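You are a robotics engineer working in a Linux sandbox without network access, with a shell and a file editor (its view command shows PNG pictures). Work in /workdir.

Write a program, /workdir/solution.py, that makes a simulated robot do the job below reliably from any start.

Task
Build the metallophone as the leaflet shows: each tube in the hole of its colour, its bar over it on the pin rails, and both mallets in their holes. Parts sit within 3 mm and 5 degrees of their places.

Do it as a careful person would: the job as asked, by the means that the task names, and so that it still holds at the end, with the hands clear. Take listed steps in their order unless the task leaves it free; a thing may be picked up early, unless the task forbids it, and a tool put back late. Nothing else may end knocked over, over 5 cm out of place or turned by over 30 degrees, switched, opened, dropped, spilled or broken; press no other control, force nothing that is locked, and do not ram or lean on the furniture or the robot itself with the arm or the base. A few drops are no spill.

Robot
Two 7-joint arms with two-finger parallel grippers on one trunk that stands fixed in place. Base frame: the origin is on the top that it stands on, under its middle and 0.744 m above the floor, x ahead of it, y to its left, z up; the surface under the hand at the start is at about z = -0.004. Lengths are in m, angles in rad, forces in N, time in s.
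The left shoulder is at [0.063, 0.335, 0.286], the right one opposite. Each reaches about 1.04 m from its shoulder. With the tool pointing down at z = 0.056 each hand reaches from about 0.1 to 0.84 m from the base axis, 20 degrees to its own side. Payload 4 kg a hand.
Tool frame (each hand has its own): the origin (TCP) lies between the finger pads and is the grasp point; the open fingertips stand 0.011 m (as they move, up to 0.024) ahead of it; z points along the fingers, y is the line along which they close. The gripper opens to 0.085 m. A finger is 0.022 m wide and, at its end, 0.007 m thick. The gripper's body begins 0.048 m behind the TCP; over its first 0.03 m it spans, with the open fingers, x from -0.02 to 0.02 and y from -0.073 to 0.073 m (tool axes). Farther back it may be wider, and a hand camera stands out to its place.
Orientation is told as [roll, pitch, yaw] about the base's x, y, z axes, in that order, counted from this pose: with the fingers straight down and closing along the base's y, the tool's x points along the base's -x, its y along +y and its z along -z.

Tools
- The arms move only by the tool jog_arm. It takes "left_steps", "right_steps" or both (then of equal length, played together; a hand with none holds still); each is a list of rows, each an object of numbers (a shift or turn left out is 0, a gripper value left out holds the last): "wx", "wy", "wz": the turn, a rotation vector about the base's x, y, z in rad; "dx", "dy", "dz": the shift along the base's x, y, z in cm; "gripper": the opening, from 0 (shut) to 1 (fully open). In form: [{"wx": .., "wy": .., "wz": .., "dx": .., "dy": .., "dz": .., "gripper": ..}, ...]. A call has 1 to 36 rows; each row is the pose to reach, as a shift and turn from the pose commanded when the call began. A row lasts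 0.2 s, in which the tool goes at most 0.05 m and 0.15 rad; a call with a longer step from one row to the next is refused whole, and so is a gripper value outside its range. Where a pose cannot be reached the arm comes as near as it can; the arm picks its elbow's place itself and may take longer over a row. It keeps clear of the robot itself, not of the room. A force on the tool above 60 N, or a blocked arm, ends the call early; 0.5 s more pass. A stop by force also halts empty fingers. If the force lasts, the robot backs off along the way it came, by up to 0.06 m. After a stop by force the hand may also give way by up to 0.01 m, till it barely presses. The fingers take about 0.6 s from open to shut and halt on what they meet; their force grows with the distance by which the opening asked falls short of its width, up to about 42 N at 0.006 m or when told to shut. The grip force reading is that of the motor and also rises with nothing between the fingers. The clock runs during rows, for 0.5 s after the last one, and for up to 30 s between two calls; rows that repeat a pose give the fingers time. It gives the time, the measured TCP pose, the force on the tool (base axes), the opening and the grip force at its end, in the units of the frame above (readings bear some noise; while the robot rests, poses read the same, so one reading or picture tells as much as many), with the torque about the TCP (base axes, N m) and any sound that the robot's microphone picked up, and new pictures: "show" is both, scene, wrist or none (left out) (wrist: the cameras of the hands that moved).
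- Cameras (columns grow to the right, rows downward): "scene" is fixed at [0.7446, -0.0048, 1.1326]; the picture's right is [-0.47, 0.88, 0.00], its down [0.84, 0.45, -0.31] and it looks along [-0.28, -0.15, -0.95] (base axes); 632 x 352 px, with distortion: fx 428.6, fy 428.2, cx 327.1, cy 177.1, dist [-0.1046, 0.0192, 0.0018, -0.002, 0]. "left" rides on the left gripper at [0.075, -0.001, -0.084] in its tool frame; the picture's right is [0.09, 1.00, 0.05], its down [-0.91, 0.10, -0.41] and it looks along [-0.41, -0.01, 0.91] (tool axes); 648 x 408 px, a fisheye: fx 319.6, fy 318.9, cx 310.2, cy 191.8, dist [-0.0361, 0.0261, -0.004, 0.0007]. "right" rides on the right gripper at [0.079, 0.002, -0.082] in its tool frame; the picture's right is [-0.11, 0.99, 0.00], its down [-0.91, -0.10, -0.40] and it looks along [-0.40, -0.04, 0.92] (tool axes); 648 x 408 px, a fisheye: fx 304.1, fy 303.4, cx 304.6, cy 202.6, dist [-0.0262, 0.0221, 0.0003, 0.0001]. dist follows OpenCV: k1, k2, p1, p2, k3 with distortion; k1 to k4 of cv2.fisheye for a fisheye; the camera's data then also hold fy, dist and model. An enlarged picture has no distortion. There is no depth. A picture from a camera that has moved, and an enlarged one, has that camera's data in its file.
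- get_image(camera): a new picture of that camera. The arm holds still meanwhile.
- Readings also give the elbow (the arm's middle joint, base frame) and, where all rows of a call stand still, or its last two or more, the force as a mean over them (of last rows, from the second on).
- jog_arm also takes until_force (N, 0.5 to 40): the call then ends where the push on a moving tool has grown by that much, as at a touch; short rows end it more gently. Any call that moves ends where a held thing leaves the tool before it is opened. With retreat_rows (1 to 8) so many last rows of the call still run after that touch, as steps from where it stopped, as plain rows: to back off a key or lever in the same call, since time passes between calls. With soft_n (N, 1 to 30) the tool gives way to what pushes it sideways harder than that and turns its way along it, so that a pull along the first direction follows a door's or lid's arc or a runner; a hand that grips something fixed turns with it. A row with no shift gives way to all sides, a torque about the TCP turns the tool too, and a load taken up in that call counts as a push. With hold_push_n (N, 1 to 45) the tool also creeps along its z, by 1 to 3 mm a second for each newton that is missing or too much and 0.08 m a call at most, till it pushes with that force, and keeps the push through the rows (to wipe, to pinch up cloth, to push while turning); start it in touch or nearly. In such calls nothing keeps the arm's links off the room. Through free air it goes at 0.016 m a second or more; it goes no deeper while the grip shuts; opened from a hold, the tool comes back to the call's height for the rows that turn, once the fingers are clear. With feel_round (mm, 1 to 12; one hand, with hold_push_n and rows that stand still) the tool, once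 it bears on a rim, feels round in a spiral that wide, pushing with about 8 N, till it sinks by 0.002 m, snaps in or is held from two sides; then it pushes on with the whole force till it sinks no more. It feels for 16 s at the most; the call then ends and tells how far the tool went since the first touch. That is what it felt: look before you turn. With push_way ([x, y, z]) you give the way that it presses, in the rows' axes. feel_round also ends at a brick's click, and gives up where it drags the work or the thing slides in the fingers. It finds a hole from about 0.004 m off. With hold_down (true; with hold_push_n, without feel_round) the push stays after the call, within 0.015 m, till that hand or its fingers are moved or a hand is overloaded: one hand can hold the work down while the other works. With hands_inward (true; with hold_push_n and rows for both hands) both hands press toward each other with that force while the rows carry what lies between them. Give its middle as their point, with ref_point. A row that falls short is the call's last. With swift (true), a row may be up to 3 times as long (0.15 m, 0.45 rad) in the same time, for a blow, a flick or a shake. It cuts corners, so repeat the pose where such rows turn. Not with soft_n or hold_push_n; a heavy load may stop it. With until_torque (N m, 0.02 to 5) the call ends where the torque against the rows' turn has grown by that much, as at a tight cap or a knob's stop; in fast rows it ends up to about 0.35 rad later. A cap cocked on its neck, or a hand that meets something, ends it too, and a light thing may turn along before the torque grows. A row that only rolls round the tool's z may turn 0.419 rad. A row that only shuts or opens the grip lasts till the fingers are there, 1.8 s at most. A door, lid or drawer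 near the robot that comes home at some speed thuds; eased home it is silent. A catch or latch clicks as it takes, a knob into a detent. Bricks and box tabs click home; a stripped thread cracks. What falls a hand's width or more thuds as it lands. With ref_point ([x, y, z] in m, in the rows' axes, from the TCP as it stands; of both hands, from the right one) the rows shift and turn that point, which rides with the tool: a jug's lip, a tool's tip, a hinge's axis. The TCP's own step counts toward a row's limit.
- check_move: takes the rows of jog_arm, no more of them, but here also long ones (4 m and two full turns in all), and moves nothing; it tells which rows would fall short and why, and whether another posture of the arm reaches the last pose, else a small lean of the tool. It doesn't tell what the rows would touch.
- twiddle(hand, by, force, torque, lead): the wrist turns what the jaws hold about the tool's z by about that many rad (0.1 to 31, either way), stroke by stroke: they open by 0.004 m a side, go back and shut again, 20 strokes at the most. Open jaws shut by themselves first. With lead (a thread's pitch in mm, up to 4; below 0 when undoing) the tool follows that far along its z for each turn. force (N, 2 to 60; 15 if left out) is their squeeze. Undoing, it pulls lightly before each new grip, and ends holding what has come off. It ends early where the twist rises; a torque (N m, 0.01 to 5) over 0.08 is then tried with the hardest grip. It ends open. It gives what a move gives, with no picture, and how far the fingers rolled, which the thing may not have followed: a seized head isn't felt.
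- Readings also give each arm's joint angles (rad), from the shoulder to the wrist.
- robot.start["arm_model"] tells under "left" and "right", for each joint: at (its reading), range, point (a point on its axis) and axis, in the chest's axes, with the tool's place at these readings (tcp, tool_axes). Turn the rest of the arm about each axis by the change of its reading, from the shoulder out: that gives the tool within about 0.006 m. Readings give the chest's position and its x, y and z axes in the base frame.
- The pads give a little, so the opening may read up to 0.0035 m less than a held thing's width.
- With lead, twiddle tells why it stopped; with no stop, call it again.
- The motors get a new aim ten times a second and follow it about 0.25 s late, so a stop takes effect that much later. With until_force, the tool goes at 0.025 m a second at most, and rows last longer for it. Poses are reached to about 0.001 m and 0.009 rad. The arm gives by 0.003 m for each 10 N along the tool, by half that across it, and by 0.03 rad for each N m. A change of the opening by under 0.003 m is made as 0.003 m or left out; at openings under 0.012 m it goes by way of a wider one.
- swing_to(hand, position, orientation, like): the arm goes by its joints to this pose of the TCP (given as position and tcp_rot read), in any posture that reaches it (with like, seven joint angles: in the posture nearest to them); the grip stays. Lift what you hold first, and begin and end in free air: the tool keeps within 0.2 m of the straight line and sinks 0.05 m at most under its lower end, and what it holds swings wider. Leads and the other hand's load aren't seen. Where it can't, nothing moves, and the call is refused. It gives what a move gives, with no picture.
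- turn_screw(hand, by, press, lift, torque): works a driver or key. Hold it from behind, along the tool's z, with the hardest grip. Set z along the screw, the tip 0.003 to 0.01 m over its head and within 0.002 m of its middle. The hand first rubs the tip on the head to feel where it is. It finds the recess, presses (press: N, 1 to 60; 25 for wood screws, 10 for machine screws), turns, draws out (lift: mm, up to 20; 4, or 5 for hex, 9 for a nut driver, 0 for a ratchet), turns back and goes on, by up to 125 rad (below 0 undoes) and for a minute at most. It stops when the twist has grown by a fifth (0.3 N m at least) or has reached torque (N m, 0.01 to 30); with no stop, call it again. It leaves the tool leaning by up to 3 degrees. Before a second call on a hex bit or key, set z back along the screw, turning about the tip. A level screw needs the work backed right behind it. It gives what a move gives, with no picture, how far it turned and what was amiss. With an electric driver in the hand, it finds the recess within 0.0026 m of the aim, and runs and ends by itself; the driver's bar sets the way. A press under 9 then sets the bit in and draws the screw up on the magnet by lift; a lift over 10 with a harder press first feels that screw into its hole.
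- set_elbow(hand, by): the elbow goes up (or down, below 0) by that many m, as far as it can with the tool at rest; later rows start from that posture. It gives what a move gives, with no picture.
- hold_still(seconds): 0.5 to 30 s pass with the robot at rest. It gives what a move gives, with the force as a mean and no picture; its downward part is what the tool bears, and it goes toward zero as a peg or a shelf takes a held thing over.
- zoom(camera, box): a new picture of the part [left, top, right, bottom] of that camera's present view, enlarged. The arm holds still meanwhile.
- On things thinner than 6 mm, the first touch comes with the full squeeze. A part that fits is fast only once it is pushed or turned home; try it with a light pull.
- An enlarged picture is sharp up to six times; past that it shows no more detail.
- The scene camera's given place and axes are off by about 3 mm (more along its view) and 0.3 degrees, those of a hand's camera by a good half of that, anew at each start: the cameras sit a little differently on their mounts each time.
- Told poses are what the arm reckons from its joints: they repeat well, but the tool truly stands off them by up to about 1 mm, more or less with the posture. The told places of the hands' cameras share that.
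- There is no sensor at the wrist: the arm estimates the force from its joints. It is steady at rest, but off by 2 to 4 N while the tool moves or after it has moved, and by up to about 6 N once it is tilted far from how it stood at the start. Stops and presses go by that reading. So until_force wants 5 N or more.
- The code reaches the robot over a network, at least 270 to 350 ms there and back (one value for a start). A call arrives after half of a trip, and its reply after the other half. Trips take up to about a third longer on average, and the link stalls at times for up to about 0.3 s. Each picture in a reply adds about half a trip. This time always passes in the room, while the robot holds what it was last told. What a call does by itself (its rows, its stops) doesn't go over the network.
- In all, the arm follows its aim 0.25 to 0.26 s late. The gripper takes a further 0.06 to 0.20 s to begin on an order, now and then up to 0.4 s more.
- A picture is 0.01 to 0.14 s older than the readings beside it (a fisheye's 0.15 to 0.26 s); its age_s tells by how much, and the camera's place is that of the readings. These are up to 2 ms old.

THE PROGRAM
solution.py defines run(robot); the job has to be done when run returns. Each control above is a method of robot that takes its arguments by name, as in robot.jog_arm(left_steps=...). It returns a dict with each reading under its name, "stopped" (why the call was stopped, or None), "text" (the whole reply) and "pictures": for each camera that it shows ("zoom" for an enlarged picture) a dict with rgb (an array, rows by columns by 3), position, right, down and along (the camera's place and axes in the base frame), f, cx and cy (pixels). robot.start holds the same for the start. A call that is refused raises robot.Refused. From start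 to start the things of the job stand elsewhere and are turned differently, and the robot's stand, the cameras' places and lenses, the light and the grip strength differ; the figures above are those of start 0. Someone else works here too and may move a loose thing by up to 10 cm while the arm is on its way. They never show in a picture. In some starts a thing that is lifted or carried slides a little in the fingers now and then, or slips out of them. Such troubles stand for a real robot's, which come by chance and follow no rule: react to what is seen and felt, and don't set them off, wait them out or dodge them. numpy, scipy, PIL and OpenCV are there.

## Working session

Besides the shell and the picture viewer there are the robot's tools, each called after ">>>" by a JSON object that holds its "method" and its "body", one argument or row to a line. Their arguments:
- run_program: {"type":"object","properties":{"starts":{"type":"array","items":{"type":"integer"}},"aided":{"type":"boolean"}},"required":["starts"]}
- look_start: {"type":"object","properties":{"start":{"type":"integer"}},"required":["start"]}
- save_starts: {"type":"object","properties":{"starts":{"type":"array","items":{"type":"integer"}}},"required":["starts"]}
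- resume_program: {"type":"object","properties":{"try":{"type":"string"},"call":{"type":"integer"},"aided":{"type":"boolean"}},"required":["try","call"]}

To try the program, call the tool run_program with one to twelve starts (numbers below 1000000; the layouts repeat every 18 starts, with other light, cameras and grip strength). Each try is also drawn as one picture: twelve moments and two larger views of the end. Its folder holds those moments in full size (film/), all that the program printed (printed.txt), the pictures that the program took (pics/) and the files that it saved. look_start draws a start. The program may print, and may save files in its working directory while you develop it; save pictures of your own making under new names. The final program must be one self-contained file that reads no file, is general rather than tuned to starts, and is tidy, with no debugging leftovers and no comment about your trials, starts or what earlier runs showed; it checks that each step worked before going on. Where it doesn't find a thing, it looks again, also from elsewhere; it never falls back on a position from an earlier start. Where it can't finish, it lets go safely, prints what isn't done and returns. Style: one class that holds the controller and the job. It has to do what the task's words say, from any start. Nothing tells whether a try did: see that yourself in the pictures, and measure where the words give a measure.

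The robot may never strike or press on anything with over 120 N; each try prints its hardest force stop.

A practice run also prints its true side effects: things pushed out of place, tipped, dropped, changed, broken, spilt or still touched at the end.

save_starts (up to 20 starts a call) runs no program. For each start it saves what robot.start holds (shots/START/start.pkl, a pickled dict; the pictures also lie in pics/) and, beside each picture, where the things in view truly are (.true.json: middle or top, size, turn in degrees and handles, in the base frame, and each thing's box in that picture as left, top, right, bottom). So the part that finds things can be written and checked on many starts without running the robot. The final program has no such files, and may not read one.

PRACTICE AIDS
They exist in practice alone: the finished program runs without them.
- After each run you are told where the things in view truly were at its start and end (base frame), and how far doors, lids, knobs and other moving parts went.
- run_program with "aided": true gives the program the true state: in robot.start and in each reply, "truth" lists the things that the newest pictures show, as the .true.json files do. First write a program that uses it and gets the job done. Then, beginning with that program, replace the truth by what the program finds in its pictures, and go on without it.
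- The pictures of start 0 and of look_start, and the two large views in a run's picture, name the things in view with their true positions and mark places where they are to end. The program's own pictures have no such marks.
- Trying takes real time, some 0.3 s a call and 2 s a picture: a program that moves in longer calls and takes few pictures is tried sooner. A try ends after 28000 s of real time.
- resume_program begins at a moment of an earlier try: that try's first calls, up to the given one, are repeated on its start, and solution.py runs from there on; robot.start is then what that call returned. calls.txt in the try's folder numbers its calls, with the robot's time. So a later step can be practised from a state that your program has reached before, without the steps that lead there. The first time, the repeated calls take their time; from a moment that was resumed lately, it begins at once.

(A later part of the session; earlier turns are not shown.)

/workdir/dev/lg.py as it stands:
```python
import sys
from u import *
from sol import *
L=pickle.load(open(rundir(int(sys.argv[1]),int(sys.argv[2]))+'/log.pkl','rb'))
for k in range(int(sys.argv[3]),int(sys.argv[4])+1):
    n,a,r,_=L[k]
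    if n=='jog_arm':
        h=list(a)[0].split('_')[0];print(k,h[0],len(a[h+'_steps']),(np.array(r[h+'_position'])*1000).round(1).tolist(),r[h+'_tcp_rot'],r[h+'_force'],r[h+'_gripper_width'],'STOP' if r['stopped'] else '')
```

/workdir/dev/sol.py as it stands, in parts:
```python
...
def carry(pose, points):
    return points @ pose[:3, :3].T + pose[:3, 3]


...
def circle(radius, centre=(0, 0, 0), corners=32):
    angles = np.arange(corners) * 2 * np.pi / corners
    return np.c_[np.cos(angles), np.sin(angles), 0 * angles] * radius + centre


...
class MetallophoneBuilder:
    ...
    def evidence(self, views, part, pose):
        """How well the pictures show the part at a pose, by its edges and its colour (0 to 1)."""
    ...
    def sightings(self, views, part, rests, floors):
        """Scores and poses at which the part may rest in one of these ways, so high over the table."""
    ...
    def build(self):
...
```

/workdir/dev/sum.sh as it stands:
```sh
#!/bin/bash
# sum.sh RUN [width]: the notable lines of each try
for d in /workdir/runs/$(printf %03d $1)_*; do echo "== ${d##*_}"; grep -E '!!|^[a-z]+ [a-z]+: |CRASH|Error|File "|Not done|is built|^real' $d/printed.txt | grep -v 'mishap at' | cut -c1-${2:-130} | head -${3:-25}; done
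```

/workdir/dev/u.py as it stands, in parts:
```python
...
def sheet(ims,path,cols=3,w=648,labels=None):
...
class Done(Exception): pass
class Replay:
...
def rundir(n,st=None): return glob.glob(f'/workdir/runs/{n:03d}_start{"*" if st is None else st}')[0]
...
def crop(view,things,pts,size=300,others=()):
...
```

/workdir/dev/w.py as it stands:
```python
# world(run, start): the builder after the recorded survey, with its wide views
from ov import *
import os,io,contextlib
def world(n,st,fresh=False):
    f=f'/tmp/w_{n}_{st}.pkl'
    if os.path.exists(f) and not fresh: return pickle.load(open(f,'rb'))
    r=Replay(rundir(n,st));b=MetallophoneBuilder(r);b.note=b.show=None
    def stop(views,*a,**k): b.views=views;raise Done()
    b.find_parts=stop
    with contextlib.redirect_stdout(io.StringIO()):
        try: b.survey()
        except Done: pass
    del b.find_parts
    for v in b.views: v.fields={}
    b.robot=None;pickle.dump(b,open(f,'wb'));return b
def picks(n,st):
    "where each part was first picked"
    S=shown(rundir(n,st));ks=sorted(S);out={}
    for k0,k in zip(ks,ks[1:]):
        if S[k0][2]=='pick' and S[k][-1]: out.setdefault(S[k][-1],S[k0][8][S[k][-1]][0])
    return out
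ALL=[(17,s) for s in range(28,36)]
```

>>> {"method": "run_program", "body": {
  "starts": [47,48]
}}

```text
start 47: the program ran to its end; ended at 1461 s after 759 calls; force stops 0; side effects: none; picture: runs/018_start47/film.png
truly, at the start (base frame, m): red resonator tube middle [0.403, -0.381, 0.038], turned 93.0 degrees; red tone bar middle [0.531, -0.258, 0.009], turned 0.0 degrees; orange resonator tube middle [0.407, -0.332, 0.033], turned 90.0 degrees; orange tone bar middle [0.547, 0.394, 0.009], turned -167.0 degrees; yellow resonator tube middle [0.169, 0.289, 0.029], turned 94.0 degrees; yellow tone bar middle [0.362, 0.4, 0.009], turned -179.0 degrees; green resonator tube middle [0.194, 0.475, 0.027], turned 130.0 degrees; green tone bar middle [0.417, 0.396, 0.009], turned -178.0 degrees; teal resonator tube middle [0.257, 0.277, 0.024], turned 104.0 degrees; teal tone bar middle [0.586, -0.251, 0.009], turned 180.0 degrees; blue resonator tube middle [0.377, -0.213, 0.02], turned 114.0 degrees; blue tone bar middle [0.649, -0.236, 0.009], turned -164.0 degrees; purple resonator tube middle [0.246, 0.365, 0.017], turned 96.0 degrees; purple tone bar middle [0.481, 0.4, 0.009], turned 177.0 degrees; pink resonator tube middle [0.362, -0.259, 0.016], turned 78.0 degrees; pink tone bar middle [0.467, -0.274, 0.009], turned -2.0 degrees
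truly, at the end (base frame, m): red resonator tube middle [0.403, -0.03, 0.068], turned 121.0 degrees; red tone bar middle [0.532, -0.25, 0.009], turned -3.0 degrees; orange resonator tube middle [0.396, 0.01, 0.073], turned 98.0 degrees; orange tone bar middle [0.547, 0.395, 0.009], turned -167.0 degrees; yellow resonator tube middle [0.39, 0.049, 0.077], turned 56.0 degrees; yellow tone bar middle [0.362, 0.4, 0.009], turned -179.0 degrees; green resonator tube middle [0.385, 0.089, 0.079], turned 57.0 degrees; green tone bar middle [0.412, 0.412, 0.009], turned -170.0 degrees; teal resonator tube middle [0.378, 0.127, 0.083], turned 71.0 degrees; teal tone bar middle [0.587, -0.245, 0.009], turned 177.0 degrees; blue resonator tube middle [0.373, 0.167, 0.086], turned 129.0 degrees; blue tone bar middle [0.651, -0.233, 0.009], turned -167.0 degrees; purple resonator tube middle [0.366, 0.206, 0.089], turned 67.0 degrees; purple tone bar middle [0.481, 0.4, 0.009], turned 177.0 degrees; pink resonator tube middle [0.199, 0.465, 0.009], turned 9.0 degrees; pink tone bar middle [0.47, -0.296, 0.009], turned -9.0 degrees

start 48: the program ran to its end; ended at 1018 s after 611 calls; force stops 0; side effects: none; picture: runs/018_start48/film.png
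truly, at the start (base frame, m): red resonator tube middle [0.096, 0.008, 0.034], turned 151.0 degrees; red tone bar middle [0.211, 0.053, 0.009], turned -126.0 degrees; orange resonator tube middle [0.174, -0.117, 0.03], turned 124.0 degrees; orange tone bar middle [0.719, -0.329, 0.009], turned 60.0 degrees; yellow resonator tube middle [0.113, -0.123, 0.026], turned 162.0 degrees; yellow tone bar middle [0.294, 0.199, 0.009], turned -131.0 degrees; green resonator tube middle [0.224, -0.173, 0.024], turned 142.0 degrees; green tone bar middle [0.747, -0.283, 0.009], turned 67.0 degrees; teal resonator tube middle [0.467, -0.367, 0.021], turned 128.0 degrees; teal tone bar middle [0.776, -0.239, 0.009], turned 63.0 degrees; blue resonator tube middle [0.496, -0.436, 0.018], turned 150.0 degrees; blue tone bar middle [0.686, -0.385, 0.009], turned -112.0 degrees; purple resonator tube middle [0.593, -0.371, 0.015], turned 89.0 degrees; purple tone bar middle [0.238, 0.102, 0.009], turned 52.0 degrees; pink resonator tube middle [0.58, -0.476, 0.014], turned 107.0 degrees; pink tone bar middle [0.265, 0.154, 0.009], turned 50.0 degrees
truly, at the end (base frame, m): red resonator tube middle [0.571, -0.241, 0.061], turned 61.0 degrees; red tone bar middle [0.572, -0.242, 0.112], turned 142.0 degrees; orange resonator tube middle [0.544, -0.22, 0.065], turned 60.0 degrees; orange tone bar middle [0.544, -0.22, 0.112], turned 142.0 degrees; yellow resonator tube middle [0.516, -0.197, 0.069], turned -107.0 degrees; yellow tone bar middle [0.516, -0.198, 0.112], turned 142.0 degrees; green resonator tube middle [0.487, -0.175, 0.071], turned 165.0 degrees; green tone bar middle [0.487, -0.175, 0.112], turned 142.0 degrees; teal resonator tube middle [0.459, -0.153,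 0.074], turned 161.0 degrees; teal tone bar middle [0.46, -0.154, 0.112], turned 142.0 degrees; blue resonator tube middle [0.431, -0.132, 0.077], turned -164.0 degrees; blue tone bar middle [0.431, -0.13, 0.112], turned 142.0 degrees; purple resonator tube middle [0.403, -0.11, 0.08], turned 120.0 degrees; purple tone bar middle [0.404, -0.109, 0.112], turned 142.0 degrees; pink resonator tube middle [0.375, -0.088, 0.081], turned 167.0 degrees; pink tone bar middle [0.376, -0.088, 0.112], turned 142.0 degrees
```

```bash
cd /workdir && dev/sum.sh 18 170 40; grep -E 'lean|entered' runs/018_start48/printed.txt | tail -5
```

```text
== start47
  !! stopped 256 stopped in row 7 (left hand): the held thing left the tool; the commanded pose is now the measured one
  !! 256 heard: thud
pink tube: it slipped out of the fingers
   !! follow 0.65 [1.0, 0.2, -0.4] [0, 0, 0]
pink tube: it does not show clearly in the fingers
pink tube: it does not show clearly in the fingers
pink tube: it does not show clearly in the fingers
pink tube: it does not show clearly in the fingers
pink tube: it does not show clearly in the fingers
pink tube: it does not show clearly in the fingers
pink tube: the arm could not get there
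pink tube: the arm could not get there
pink tube: it does not show clearly in the fingers
pink tube: it does not show clearly in the fingers
pink tube: it does not show clearly in the fingers
pink tube: it does not show clearly in the fingers
pink tube: it does not show clearly in the fingers
pink tube: it does not show clearly in the fingers
pink tube: it does not show clearly in the fingers
pink tube: it does not show clearly in the fingers
pink tube: it does not show clearly in the fingers
pink tube: it does not show clearly in the fingers
pink tube: it does not show clearly in the fingers
pink tube: it does not show clearly in the fingers
  !! stopped 445 stopped in row 8 (right hand): the force on the tool changed by as much as was asked; the commanded pose now lies on the row's line, as far along as t
pink tube: it does not show clearly in the fingers
pink tube: it does not show clearly in the fingers
pink tube: it does not show clearly in the fingers
pink tube: it does not show clearly in the fingers
pink tube: it does not show clearly in the fingers
pink tube: it does not show clearly in the fingers
  !! stopped 484 stopped in row 9 (right hand): the force on the tool changed by as much as was asked; the commanded pose now lies on the row's line, as far along as t
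pink tube: it does not show clearly in the fingers
pink tube: it does not show clearly in the fingers
pink tube: it does not show clearly in the fingers
pink tube: it does not show clearly in the fingers
  !! stopped 515 stopped in row 8 (right hand): the force on the tool changed by as much as was asked; the commanded pose now lies on the row's line, as far along as t
pink tube: it does not show clearly in the fingers
pink tube: it does not show clearly in the fingers
pink tube: it does not show clearly in the fingers
== start48
second rail: it has turned in the fingers
The metallophone is built.
real 1029 cpu 146 calls 612
   entered [[0.2, -0.2, -8.1], [0.5, -0.4, -7.7]]
   lean 12 1.82 [13, 12, 10, 14] [-0.  -0.4 -0.2] [-6.5 10.   0. ]
   entered [[0.1, -0.1, -7.9]]
   lean 0 1.85 [0, 0, -2, 0] [-0.  -0.3 -0.3] [-1.1 -1.9 -0. ]
   entered [[-1.4, 0.2, -8.2]]
```

View /workdir/runs/018_start47/film.png

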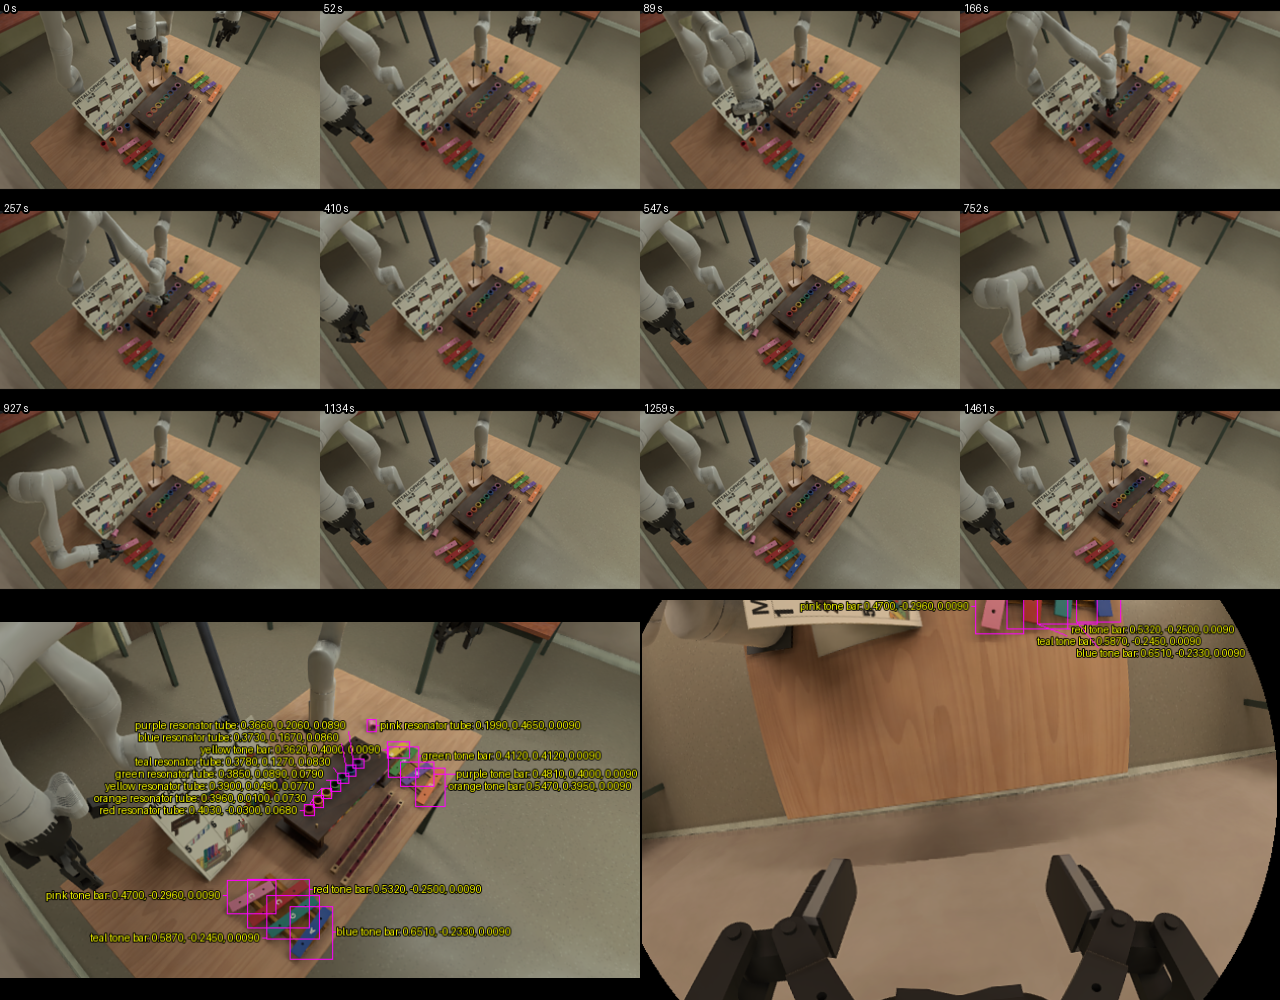

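```bash
cd /workdir && sed -n '/^pink tube left/,$p' runs/018_start47/printed.txt | cut -c1-120 | grep -v -E 'does not show|   miss' | uniq | awk '/mishap at/{printf "@%s ", $4; next} {print}' | head -90; cd dev; python3 lg.py 18 47 248 257
```

```text
pink tube left 446.7 246
   pick 0.91 [0.1, 0.2, -0.0] [0, 0, -1]
   closed -1.03 [0.3, 0.1, -0.1] [-2, 0, 2]
  !! stopped 256 stopped in row 7 (left hand): the held thing left the tool; the commanded pose is now the measured one
  !! 256 heard: thud
pink tube: it slipped out of the fingers
@257    !! follow 0.65 [1.0, 0.2, -0.4] [0, 0, 0]
   found pink tube (np.float64(0.54), array([-0.3819,  0.0118, -0.0978]), np.float64(0.12))
   found pink bar (np.float64(0.45), array([-0.3252, -0.0048, -0.11  ]), np.float64(1.0))
   found pink bar None
pink tube right 547.0 301
   pick 0.38 [-3.1, -0.5, -0.0] [0, 0, 2]
   closed -1.83 [0.1, -0.5, -0.3] [-1, -1, -1]
   held 0.21 [-7.1, -1.8, 3.3] [25, 23, -18]
@313    held 0.16 [-3.1, -1.5, -3.9] [-14, 36, -1]
@317    held 0.18 [-0.7, -1.3, 0.2] [-5, -36, 10]
@321    held 0.18 [-1.8, -0.9, -5.2] [-5, -11, 10]
@325    held 0.14 [-2.1, -2.5, -5.2] [-8, 30, -8]
@329    held 0.21 [-6.0, -2.0, 1.6] [37, -14, -46]
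@333 pink tube right 646.0 339
   pick 0.34 [1.2, 7.1, -0.1] [0, 0, -6]
   closed -2.23 [-0.3, 0.5, 0.1] [-1, 2, 1]
pink tube: the arm could not get there
@347 pink tube: the arm could not get there
@349    held 0.11 [-0.7, -2.1, 3.8] [-7, 14, 0]
@354    held 0.06 [-0.8, -1.8, 4.3] [9, 59, 16]
@358    held 0.14 [3.5, -0.3, -3.9] [12, 16, -9]
@362    held 0.11 [1.6, -0.8, -1.9] [-9, 13, -21]
@366 pink tube right 706.8 373
   pick 0.36 [-1.1, 0.0, 0.2] [0, 0, -3]
   closed -1.83 [-0.1, -0.0, 0.2] [-1, 4, 1]
   held 0.17 [11.8, -1.6, -7.1] [-7, -15, -39]
@385    held 0.14 [10.0, -0.4, -3.9] [-16, -38, -8]
@389    frame 0.74 [1.4, -2.0, -1.7] [3, 0, 2]
   judge red tube off 1.2 0.71 z -1.9 tilt 0.004
   judge orange tube off 0.6 0.83 z -1.5 tilt 0.008
   judge yellow tube off 0.8 0.88 z -1.4 tilt 0.002
   judge green tube off 0.6 0.70 z -1.2 tilt 0.004
   judge teal tube off 1.2 0.70 z -1.0 tilt 0.005
   judge blue tube off 0.5 0.79 z -0.7 tilt 0.008
   judge purple tube off 1.0 0.74 z -0.5 tilt 0.005
pink tube right 779.0 409
   pick 0.37 [2.2, 4.9, 0.1] [0, 0, 10]
   closed -2.23 [-0.0, -0.0, -0.7] [0, 3, -6]
   held 0.13 [20.8, 3.4, -8.0] [-46, -25, 5]
@422    held 0.13 [12.9, 3.3, 2.1] [15, -103, 21]
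@426    held 0.16 [10.5, 1.5, 6.6] [54, -67, -22]
@430    held 0.16 [18.4, -2.2, -1.9] [49, -22, 8]
@434    held 0.15 [8.5, 1.0, 11.6] [20, 20, 46]
@438    held 0.12 [9.3, 4.7, 9.3] [-103, 21, 27]
@442   !! stopped 445 stopped in row 8 (right hand): the force on the tool changed by as much as was asked; the commanded pos
pink tube right 851.9 448
   pick 0.34 [-0.3, -0.2, -0.3] [0, 0, -18]
   closed -2.23 [-0.5, -0.2, 0.2] [3, 5, -1]
   held 0.22 [14.8, 2.5, -2.5] [-37, 100, 10]
@460    held 0.17 [16.0, -2.4, -4.3] [28, 121, -27]
@464    held 0.16 [8.4, -0.8, 5.6] [-28, 48, 22]
@468    held 0.21 [15.4, -1.7, -2.6] [-41, 76, -82]
@472    held 0.10 [12.8, -3.1, 5.2] [74, -41, 1]
@476    held 0.17 [15.1, -1.9, -1.7] [-49, 55, 33]
@480   !! stopped 484 stopped in row 9 (right hand): the force on the tool changed by as much as was asked; the commanded pos
pink tube right 916.9 487
   pick 0.34 [-0.1, -0.8, -0.2] [0, 0, -6]
   closed -2.23 [0.1, 0.0, 0.3] [6, -1, 3]
   held 0.09 [10.0, 0.7, 10.4] [-77, 49, -40]
@499    held 0.10 [12.6, 3.9, 3.5] [-56, -30, 31]
@503    held 0.14 [13.3, -2.5, 1.3] [23, -49, -46]
@507    held 0.08 [18.7, 2.7, -5.4] [-102, 40, 9]
@511   !! stopped 515 stopped in row 8 (right hand): the force on the tool changed by as much as was asked; the commanded pos
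   frame 0.83 [-0.3, -0.1, -0.4] [4, 3, -2]
   judge red tube off 1.3 0.70 z -0.9 tilt 0.017
   judge orange tube off 0.8 0.83 z -0.7 tilt 0.019
   judge yellow tube off 0.6 0.88 z -0.7 tilt 0.012
   judge green tube off 0.6 0.71 z -0.7 tilt 0.008
   judge teal tube off 0.7 0.71 z -0.7 tilt 0.012
   judge blue tube off 0.7 0.78 z -0.7 tilt 0.013
   judge purple tube off 1.0 0.78 z -0.7 tilt 0.006
pink tube right 993.0 529
   pick 0.31 [0.8, 3.0, 0.0] [0, 0, 2]
   closed -2.23 [-0.3, -0.2, 0.1] [1, 2, -4]
   held 0.15 [11.1, -2.2, 2.5] [-22, 13, 35]
@542    held 0.15 [13.5, 3.1, 1.2] [-23, -43, -71]
@546    held 0.19 [11.2, -2.1, 2.4] [-25, 11, 38]
@550    held 0.12 [6.5, 3.7, 10.0] [2, -14, -52]
@554    held 0.17 [12.7, -2.4, 0.4] [-8, -17, 8]
@558    held 0.11 [5.6, 3.9, 11.3] [21, -95, 15]
@562 pink tube right 1059.3 567
   pick 0.29 [-0.4, 6.0, -0.0] [0, 0, 41]
pink tube: it is no longer where it was seen
@570    !! follow 0.71 [-0.1, 0.5, -0.1] [0, 0, 0]
250 l 35 [362.5, -258.7, 89.4] [0.0, 0.002, 1.834] [-1.0, -0.9, 0.7] 0.0428 
252 l 2 [363.0, -258.3, 49.1] [0.0, 0.0, 1.834] [-1.1, -0.1, 0.2] 0.0428 
253 l 1 [363.0, -258.3, 49.4] [0.0, 0.002, 1.834] [-1.1, -0.1, 0.3] 0.0312 
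254 l 3 [362.4, -257.7, 69.8] [0.0, 0.002, 1.834] [-0.6, -0.3, -1.3] 0.0312 
256 l 19 [400.5, -166.0, 203.5] [0.004, 0.007, 1.93] [-0.6, 0.1, 1.2] 0.0 STOP
```

```bash
cd /workdir && sed -n '/^pink tube right 1059/,$p' runs/018_start47/printed.txt | cut -c1-120 | grep -v -E 'does not show|   miss|judge' | uniq | awk '/mishap at/{printf "@%s ", $4; next} {print}' | head -40; cd dev; python3 ov.py 18 47 302,312,340,410 4 400
```

```text
pink tube right 1059.3 567
   pick 0.29 [-0.4, 6.0, -0.0] [0, 0, 41]
pink tube: it is no longer where it was seen
@570    !! follow 0.71 [-0.1, 0.5, -0.1] [0, 0, 0]
   found pink tube None
   found red bar (np.float64(0.73), array([-0.3112, -0.0692, -0.0929]), np.float64(1.0))
   found teal bar (np.float64(0.67), array([-0.317 , -0.1242, -0.0931]), np.float64(1.0))
   found blue bar (np.float64(0.77), array([-0.3171, -0.189 , -0.0933]), np.float64(1.0))
   found pink bar (np.float64(0.82), array([-0.3454,  0.0008, -0.0927]), np.float64(1.0))
   found pink tube (np.float64(0.6), array([-0.3339,  0.1085, -0.0926]), np.float64(0.15))
pink tube right 1134.2 616
   pick 0.67 [-1.1, -0.2, 1.0] [0, 0, -22]
   closed -0.63 [0.3, 0.1, 0.6] [-1, -1, 6]
  !! stopped 624 stopped in row 6 (right hand): the held thing left the tool; the commanded pose is now the measured one
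  !! 624 heard: thud
pink tube: it slipped out of the fingers
@625    !! follow 0.72 [0.0, 0.0, -0.1] [0, 0, 0]
   found pink tube None
   found pink tube (np.float64(0.67), array([-0.3699,  0.0876, -0.094 ]), np.float64(-0.02))
pink tube right 1258.5 671
   pick 0.57 [-2.4, 1.6, 0.2] [0, 0, -8]
   closed -0.63 [0.3, -0.3, 0.3] [0, -2, -3]
   held 0.86 [0.6, 0.6, -3.9] [-11, 19, -13]
   frame 0.86 [-0.7, -0.7, 1.3] [-2, 2, 1]
   held 0.90 [-0.3, 0.0, 0.6] [-5, 57, 0]
   frame 0.86 [0.2, 0.2, 0.3] [-3, 2, 1]
   held 0.90 [0.0, 0.0, -3.3] [-9, 78, 13]
   frame 0.89 [0.4, 0.1, 0.1] [-2, 2, 1]
   held 0.91 [0.0, -0.0, -0.0] [1, 5, 9]
   frame 0.87 [-0.1, -0.2, 0.2] [-2, 1, 0]
   sink 7.0 lag 0.5 force 4.1
   sink 11.0 lag 0.2 force 0.5
   held 0.95 [0.0, -0.0, -0.0] [0, 2, 7]
   entered [[-0.4, 1.3, -7.6]]
   sink 18.7 lag 0.4 force 0.0
   sink 26.3 lag 4.4 force 9.0
   sink 26.3 wiggle lag 4.3 force 6.9
   sink 26.3 wiggle lag 4.4 force 8.2
pink tube: it stuck on the way down
@696 pink tube: it cannot be seated as it is held
```

View /workdir/v/s.png

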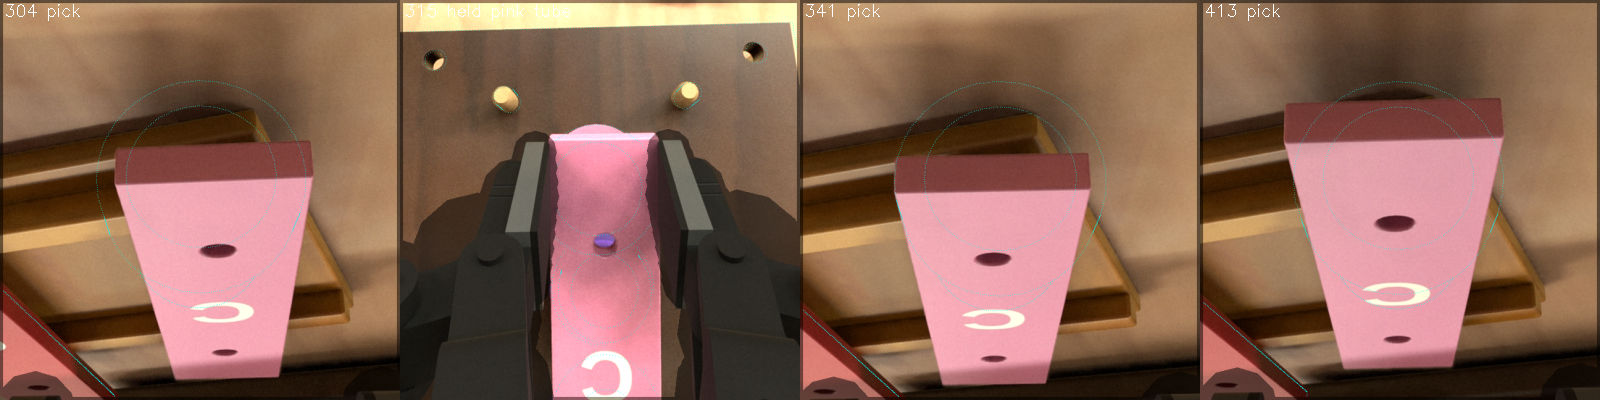

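```bash
cd /workdir && tail -42 runs/018_start47/printed.txt | cut -c1-120 | grep -v -E 'mishap|judge' | uniq; cd dev; python3 lg.py 18 47 688 704;  python3 lg.py 18 47 620 624
```

```text
   frame 0.86 [0.2, 0.2, 0.3] [-3, 2, 1]
   miss [[-0.2, 0.0, 0.9]]
   held 0.90 [0.0, 0.0, -3.3] [-9, 78, 13]
   frame 0.89 [0.4, 0.1, 0.1] [-2, 2, 1]
   miss [[0.1, 0.1, 0.3]]
   held 0.91 [0.0, -0.0, -0.0] [1, 5, 9]
   frame 0.87 [-0.1, -0.2, 0.2] [-2, 1, 0]
   sink 7.0 lag 0.5 force 4.1
   sink 11.0 lag 0.2 force 0.5
   held 0.95 [0.0, -0.0, -0.0] [0, 2, 7]
   entered [[-0.4, 1.3, -7.6]]
   sink 18.7 lag 0.4 force 0.0
   sink 26.3 lag 4.4 force 9.0
   sink 26.3 wiggle lag 4.3 force 6.9
   sink 26.3 wiggle lag 4.4 force 8.2
pink tube: it stuck on the way down
pink tube: it cannot be seated as it is held
   frame 0.33 [-13.6, -9.7, -1.0] [-6, 2, -26]
   !! follow 0.70 [-25.6, 64.2, -0.4] [0, 0, -34]
   found pink tube (np.float64(0.3), array([ 0.3865,  0.1316, -0.0894]), np.float64(0.12))
   found green bar (np.float64(0.76), array([ 0.2955, -0.0761, -0.0895]), np.float64(1.0))
   found pink tube (np.float64(0.38), array([0.1071, 0.0061, 0.0472]), np.float64(0.96))
Not done: these are not in place: purple tube, pink tube, first rail, second rail, red bar, orange bar, yellow bar, gree
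real 1690 cpu 500 calls 760
                                                                                                                        
688 r 2 [387.6, 174.5, 143.1] [-0.031, 0.628, -0.923] [0.5, -0.5, 5.3] 0.0312 
689 r 2 [387.6, 174.8, 138.8] [-0.033, 0.623, -0.925] [0.5, 2.0, 1.7] 0.0312 
691 r 2 [387.6, 175.0, 131.3] [-0.033, 0.623, -0.925] [1.2, 0.9, 1.2] 0.0312 
692 r 2 [387.7, 174.7, 127.7] [-0.028, 0.625, -0.92] [-1.0, -1.6, 10.2] 0.0312 
693 r 13 [387.6, 174.6, 127.6] [-0.026, 0.621, -0.918] [-1.2, -1.2, 8.1] 0.0312 
694 r 18 [387.6, 175.2, 127.7] [-0.033, 0.623, -0.916] [0.9, -0.2, 9.4] 0.0307 
695 r 5 [388.2, 172.3, 162.3] [-0.033, 0.614, -0.92] [1.8, -2.4, -8.9] 0.0312 
697 r 28 [211.3, 451.1, 60.0] [-0.332, -0.806, 2.868] [-0.8, -1.8, 1.0] 0.0312 
698 r 8 [211.3, 452.1, 28.8] [-0.342, -0.813, 2.882] [-1.2, -4.4, 6.5] 0.0312 
699 r 1 [211.5, 451.9, 28.7] [-0.342, -0.813, 2.882] [-0.8, -1.4, 2.4] 0.0372 
700 r 4 [211.4, 451.4, 52.6] [-0.337, -0.805, 2.878] [-1.2, -2.0, 1.6] 0.0372 
702 r 36 [549.3, -363.9, 400.1] [-0.089, -0.204, 1.822] [1.3, -1.4, -1.7] 0.0372 
703 r 8 [392.0, -533.4, 399.3] [0.0, -0.003, 1.471] [0.1, 0.4, -0.3] 0.0372 
620 r 2 [366.3, -311.2, 25.1] [0.002, -0.801, 2.108] [0.6, -0.5, 2.2] 0.0428 
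621 r 1 [366.3, -311.3, 26.1] [0.0, -0.799, 2.11] [1.8, 0.3, 1.8] 0.0316 
622 r 3 [366.2, -311.1, 51.0] [0.002, -0.799, 2.11] [-0.5, -1.7, 0.7] 0.0316 
624 r 32 [391.7, -290.8, 196.8] [0.009, -0.71, 2.272] [-0.4, -1.9, 1.7] 0.0 STOP
```

```bash
cd /workdir/dev; python3 ov.py 18 47 617,672,679,683,686,690 3 440
```

```text
(no output)
```

View /workdir/v/s.png

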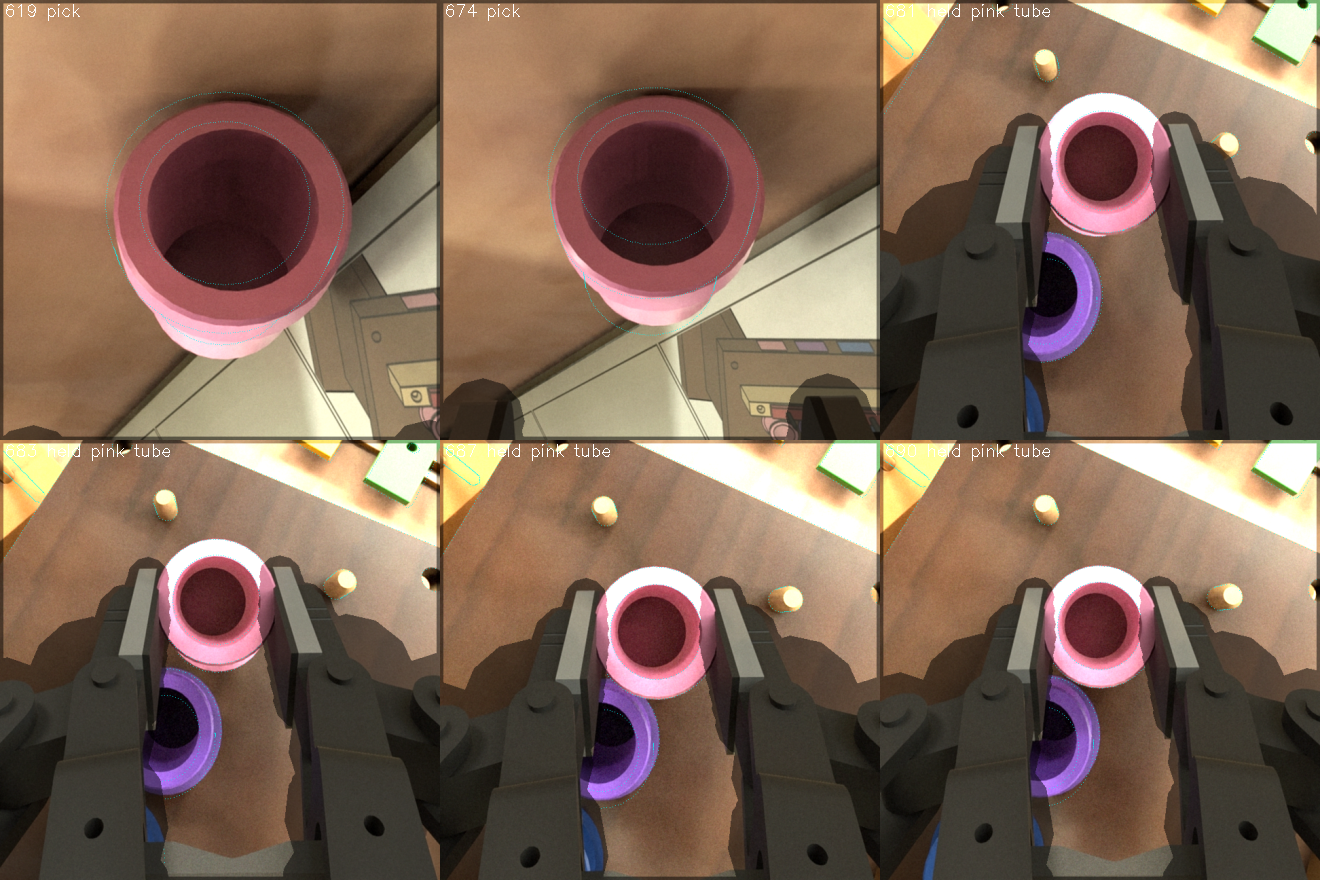

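```bash
ls -la /tmp/w_* /tmp/f_* 2>/dev/null | wc -l; ls /workdir/runs | tail -3
```

```text
16
017_start35
018_start47
018_start48
```

```bash
cd /workdir/dev && cat > t45.py <<'EOF'
from w import *
r=Replay(rundir(18,47));b=MetallophoneBuilder(r);MetallophoneBuilder.note=MetallophoneBuilder.show=lambda*a:0
ff=b.follow_frame
def stop(views):
    ff(views);b.views=views;raise Done()
b.follow_frame=stop
with contextlib.redirect_stdout(io.StringIO()):
    try: b.build()
    except Done as e: why=e
print(why,r.at);del b.follow_frame;b.robot=None
for v in b.views: v.fields={}
pickle.dump(b,open('/tmp/s47.pkl','wb'))
P={p.name:p for p in b.parts};at=carry(b.frame.pose,np.array([-0.3339,0.1085,-0.0926]))
p=P['pink bar'];print(p.score,b.evidence(b.views,p,p.pose),b.dbg)
p=P['pink tube']
for s,q in b.sightings(b.views,p,p.rests,np.zeros(1)): b.evidence(b.views,p,q);print(round(s,2),b.dbg,(inv(b.frame.pose)@q)[:3,3],q[:3,2])
ims=[crop(v,[],at+circle(.07),200) for v in b.views];sheet([i for i in ims if i is not None],'../v/s.png',6,200)
EOF
python3 t45.py
```

```text
 300
0.8018924818647404 0.62119043052643 (np.float64(0.45), np.float64(0.86))
0.27 (np.float64(0.1), np.float64(0.73)) [-0.3126  0.1047 -0.0741] [-0.0069  0.0096  0.9999]
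0.43 (np.float64(0.21), np.float64(0.88)) [-0.304  -0.0059 -0.0746] [-0.0069  0.0096  0.9999]
0.39 (np.float64(0.19), np.float64(0.8)) [-0.3533  0.0085 -0.0751] [-0.0069  0.0096  0.9999]
0.29 (np.float64(0.1), np.float64(0.87)) [-0.3272  0.0018 -0.0749] [-0.0069  0.0096  0.9999]
0.51 (np.float64(0.33), np.float64(0.79)) [-0.3811  0.0114 -0.0978] [-0.1294 -0.9846  0.1174]
0.0 (np.float64(0.0), np.float64(0.91)) [-0.3152  0.1117 -0.0965] [0.8561 0.5049 0.11  ]
0.0 (np.float64(0.0), np.float64(0.86)) [-0.2998 -0.0186 -0.0971] [ 0.99   -0.0799  0.1165]
0.4 (np.float64(0.24), np.float64(0.64)) [-0.2716 -0.02   -0.0967] [0.0914 0.9908 0.1001]
```

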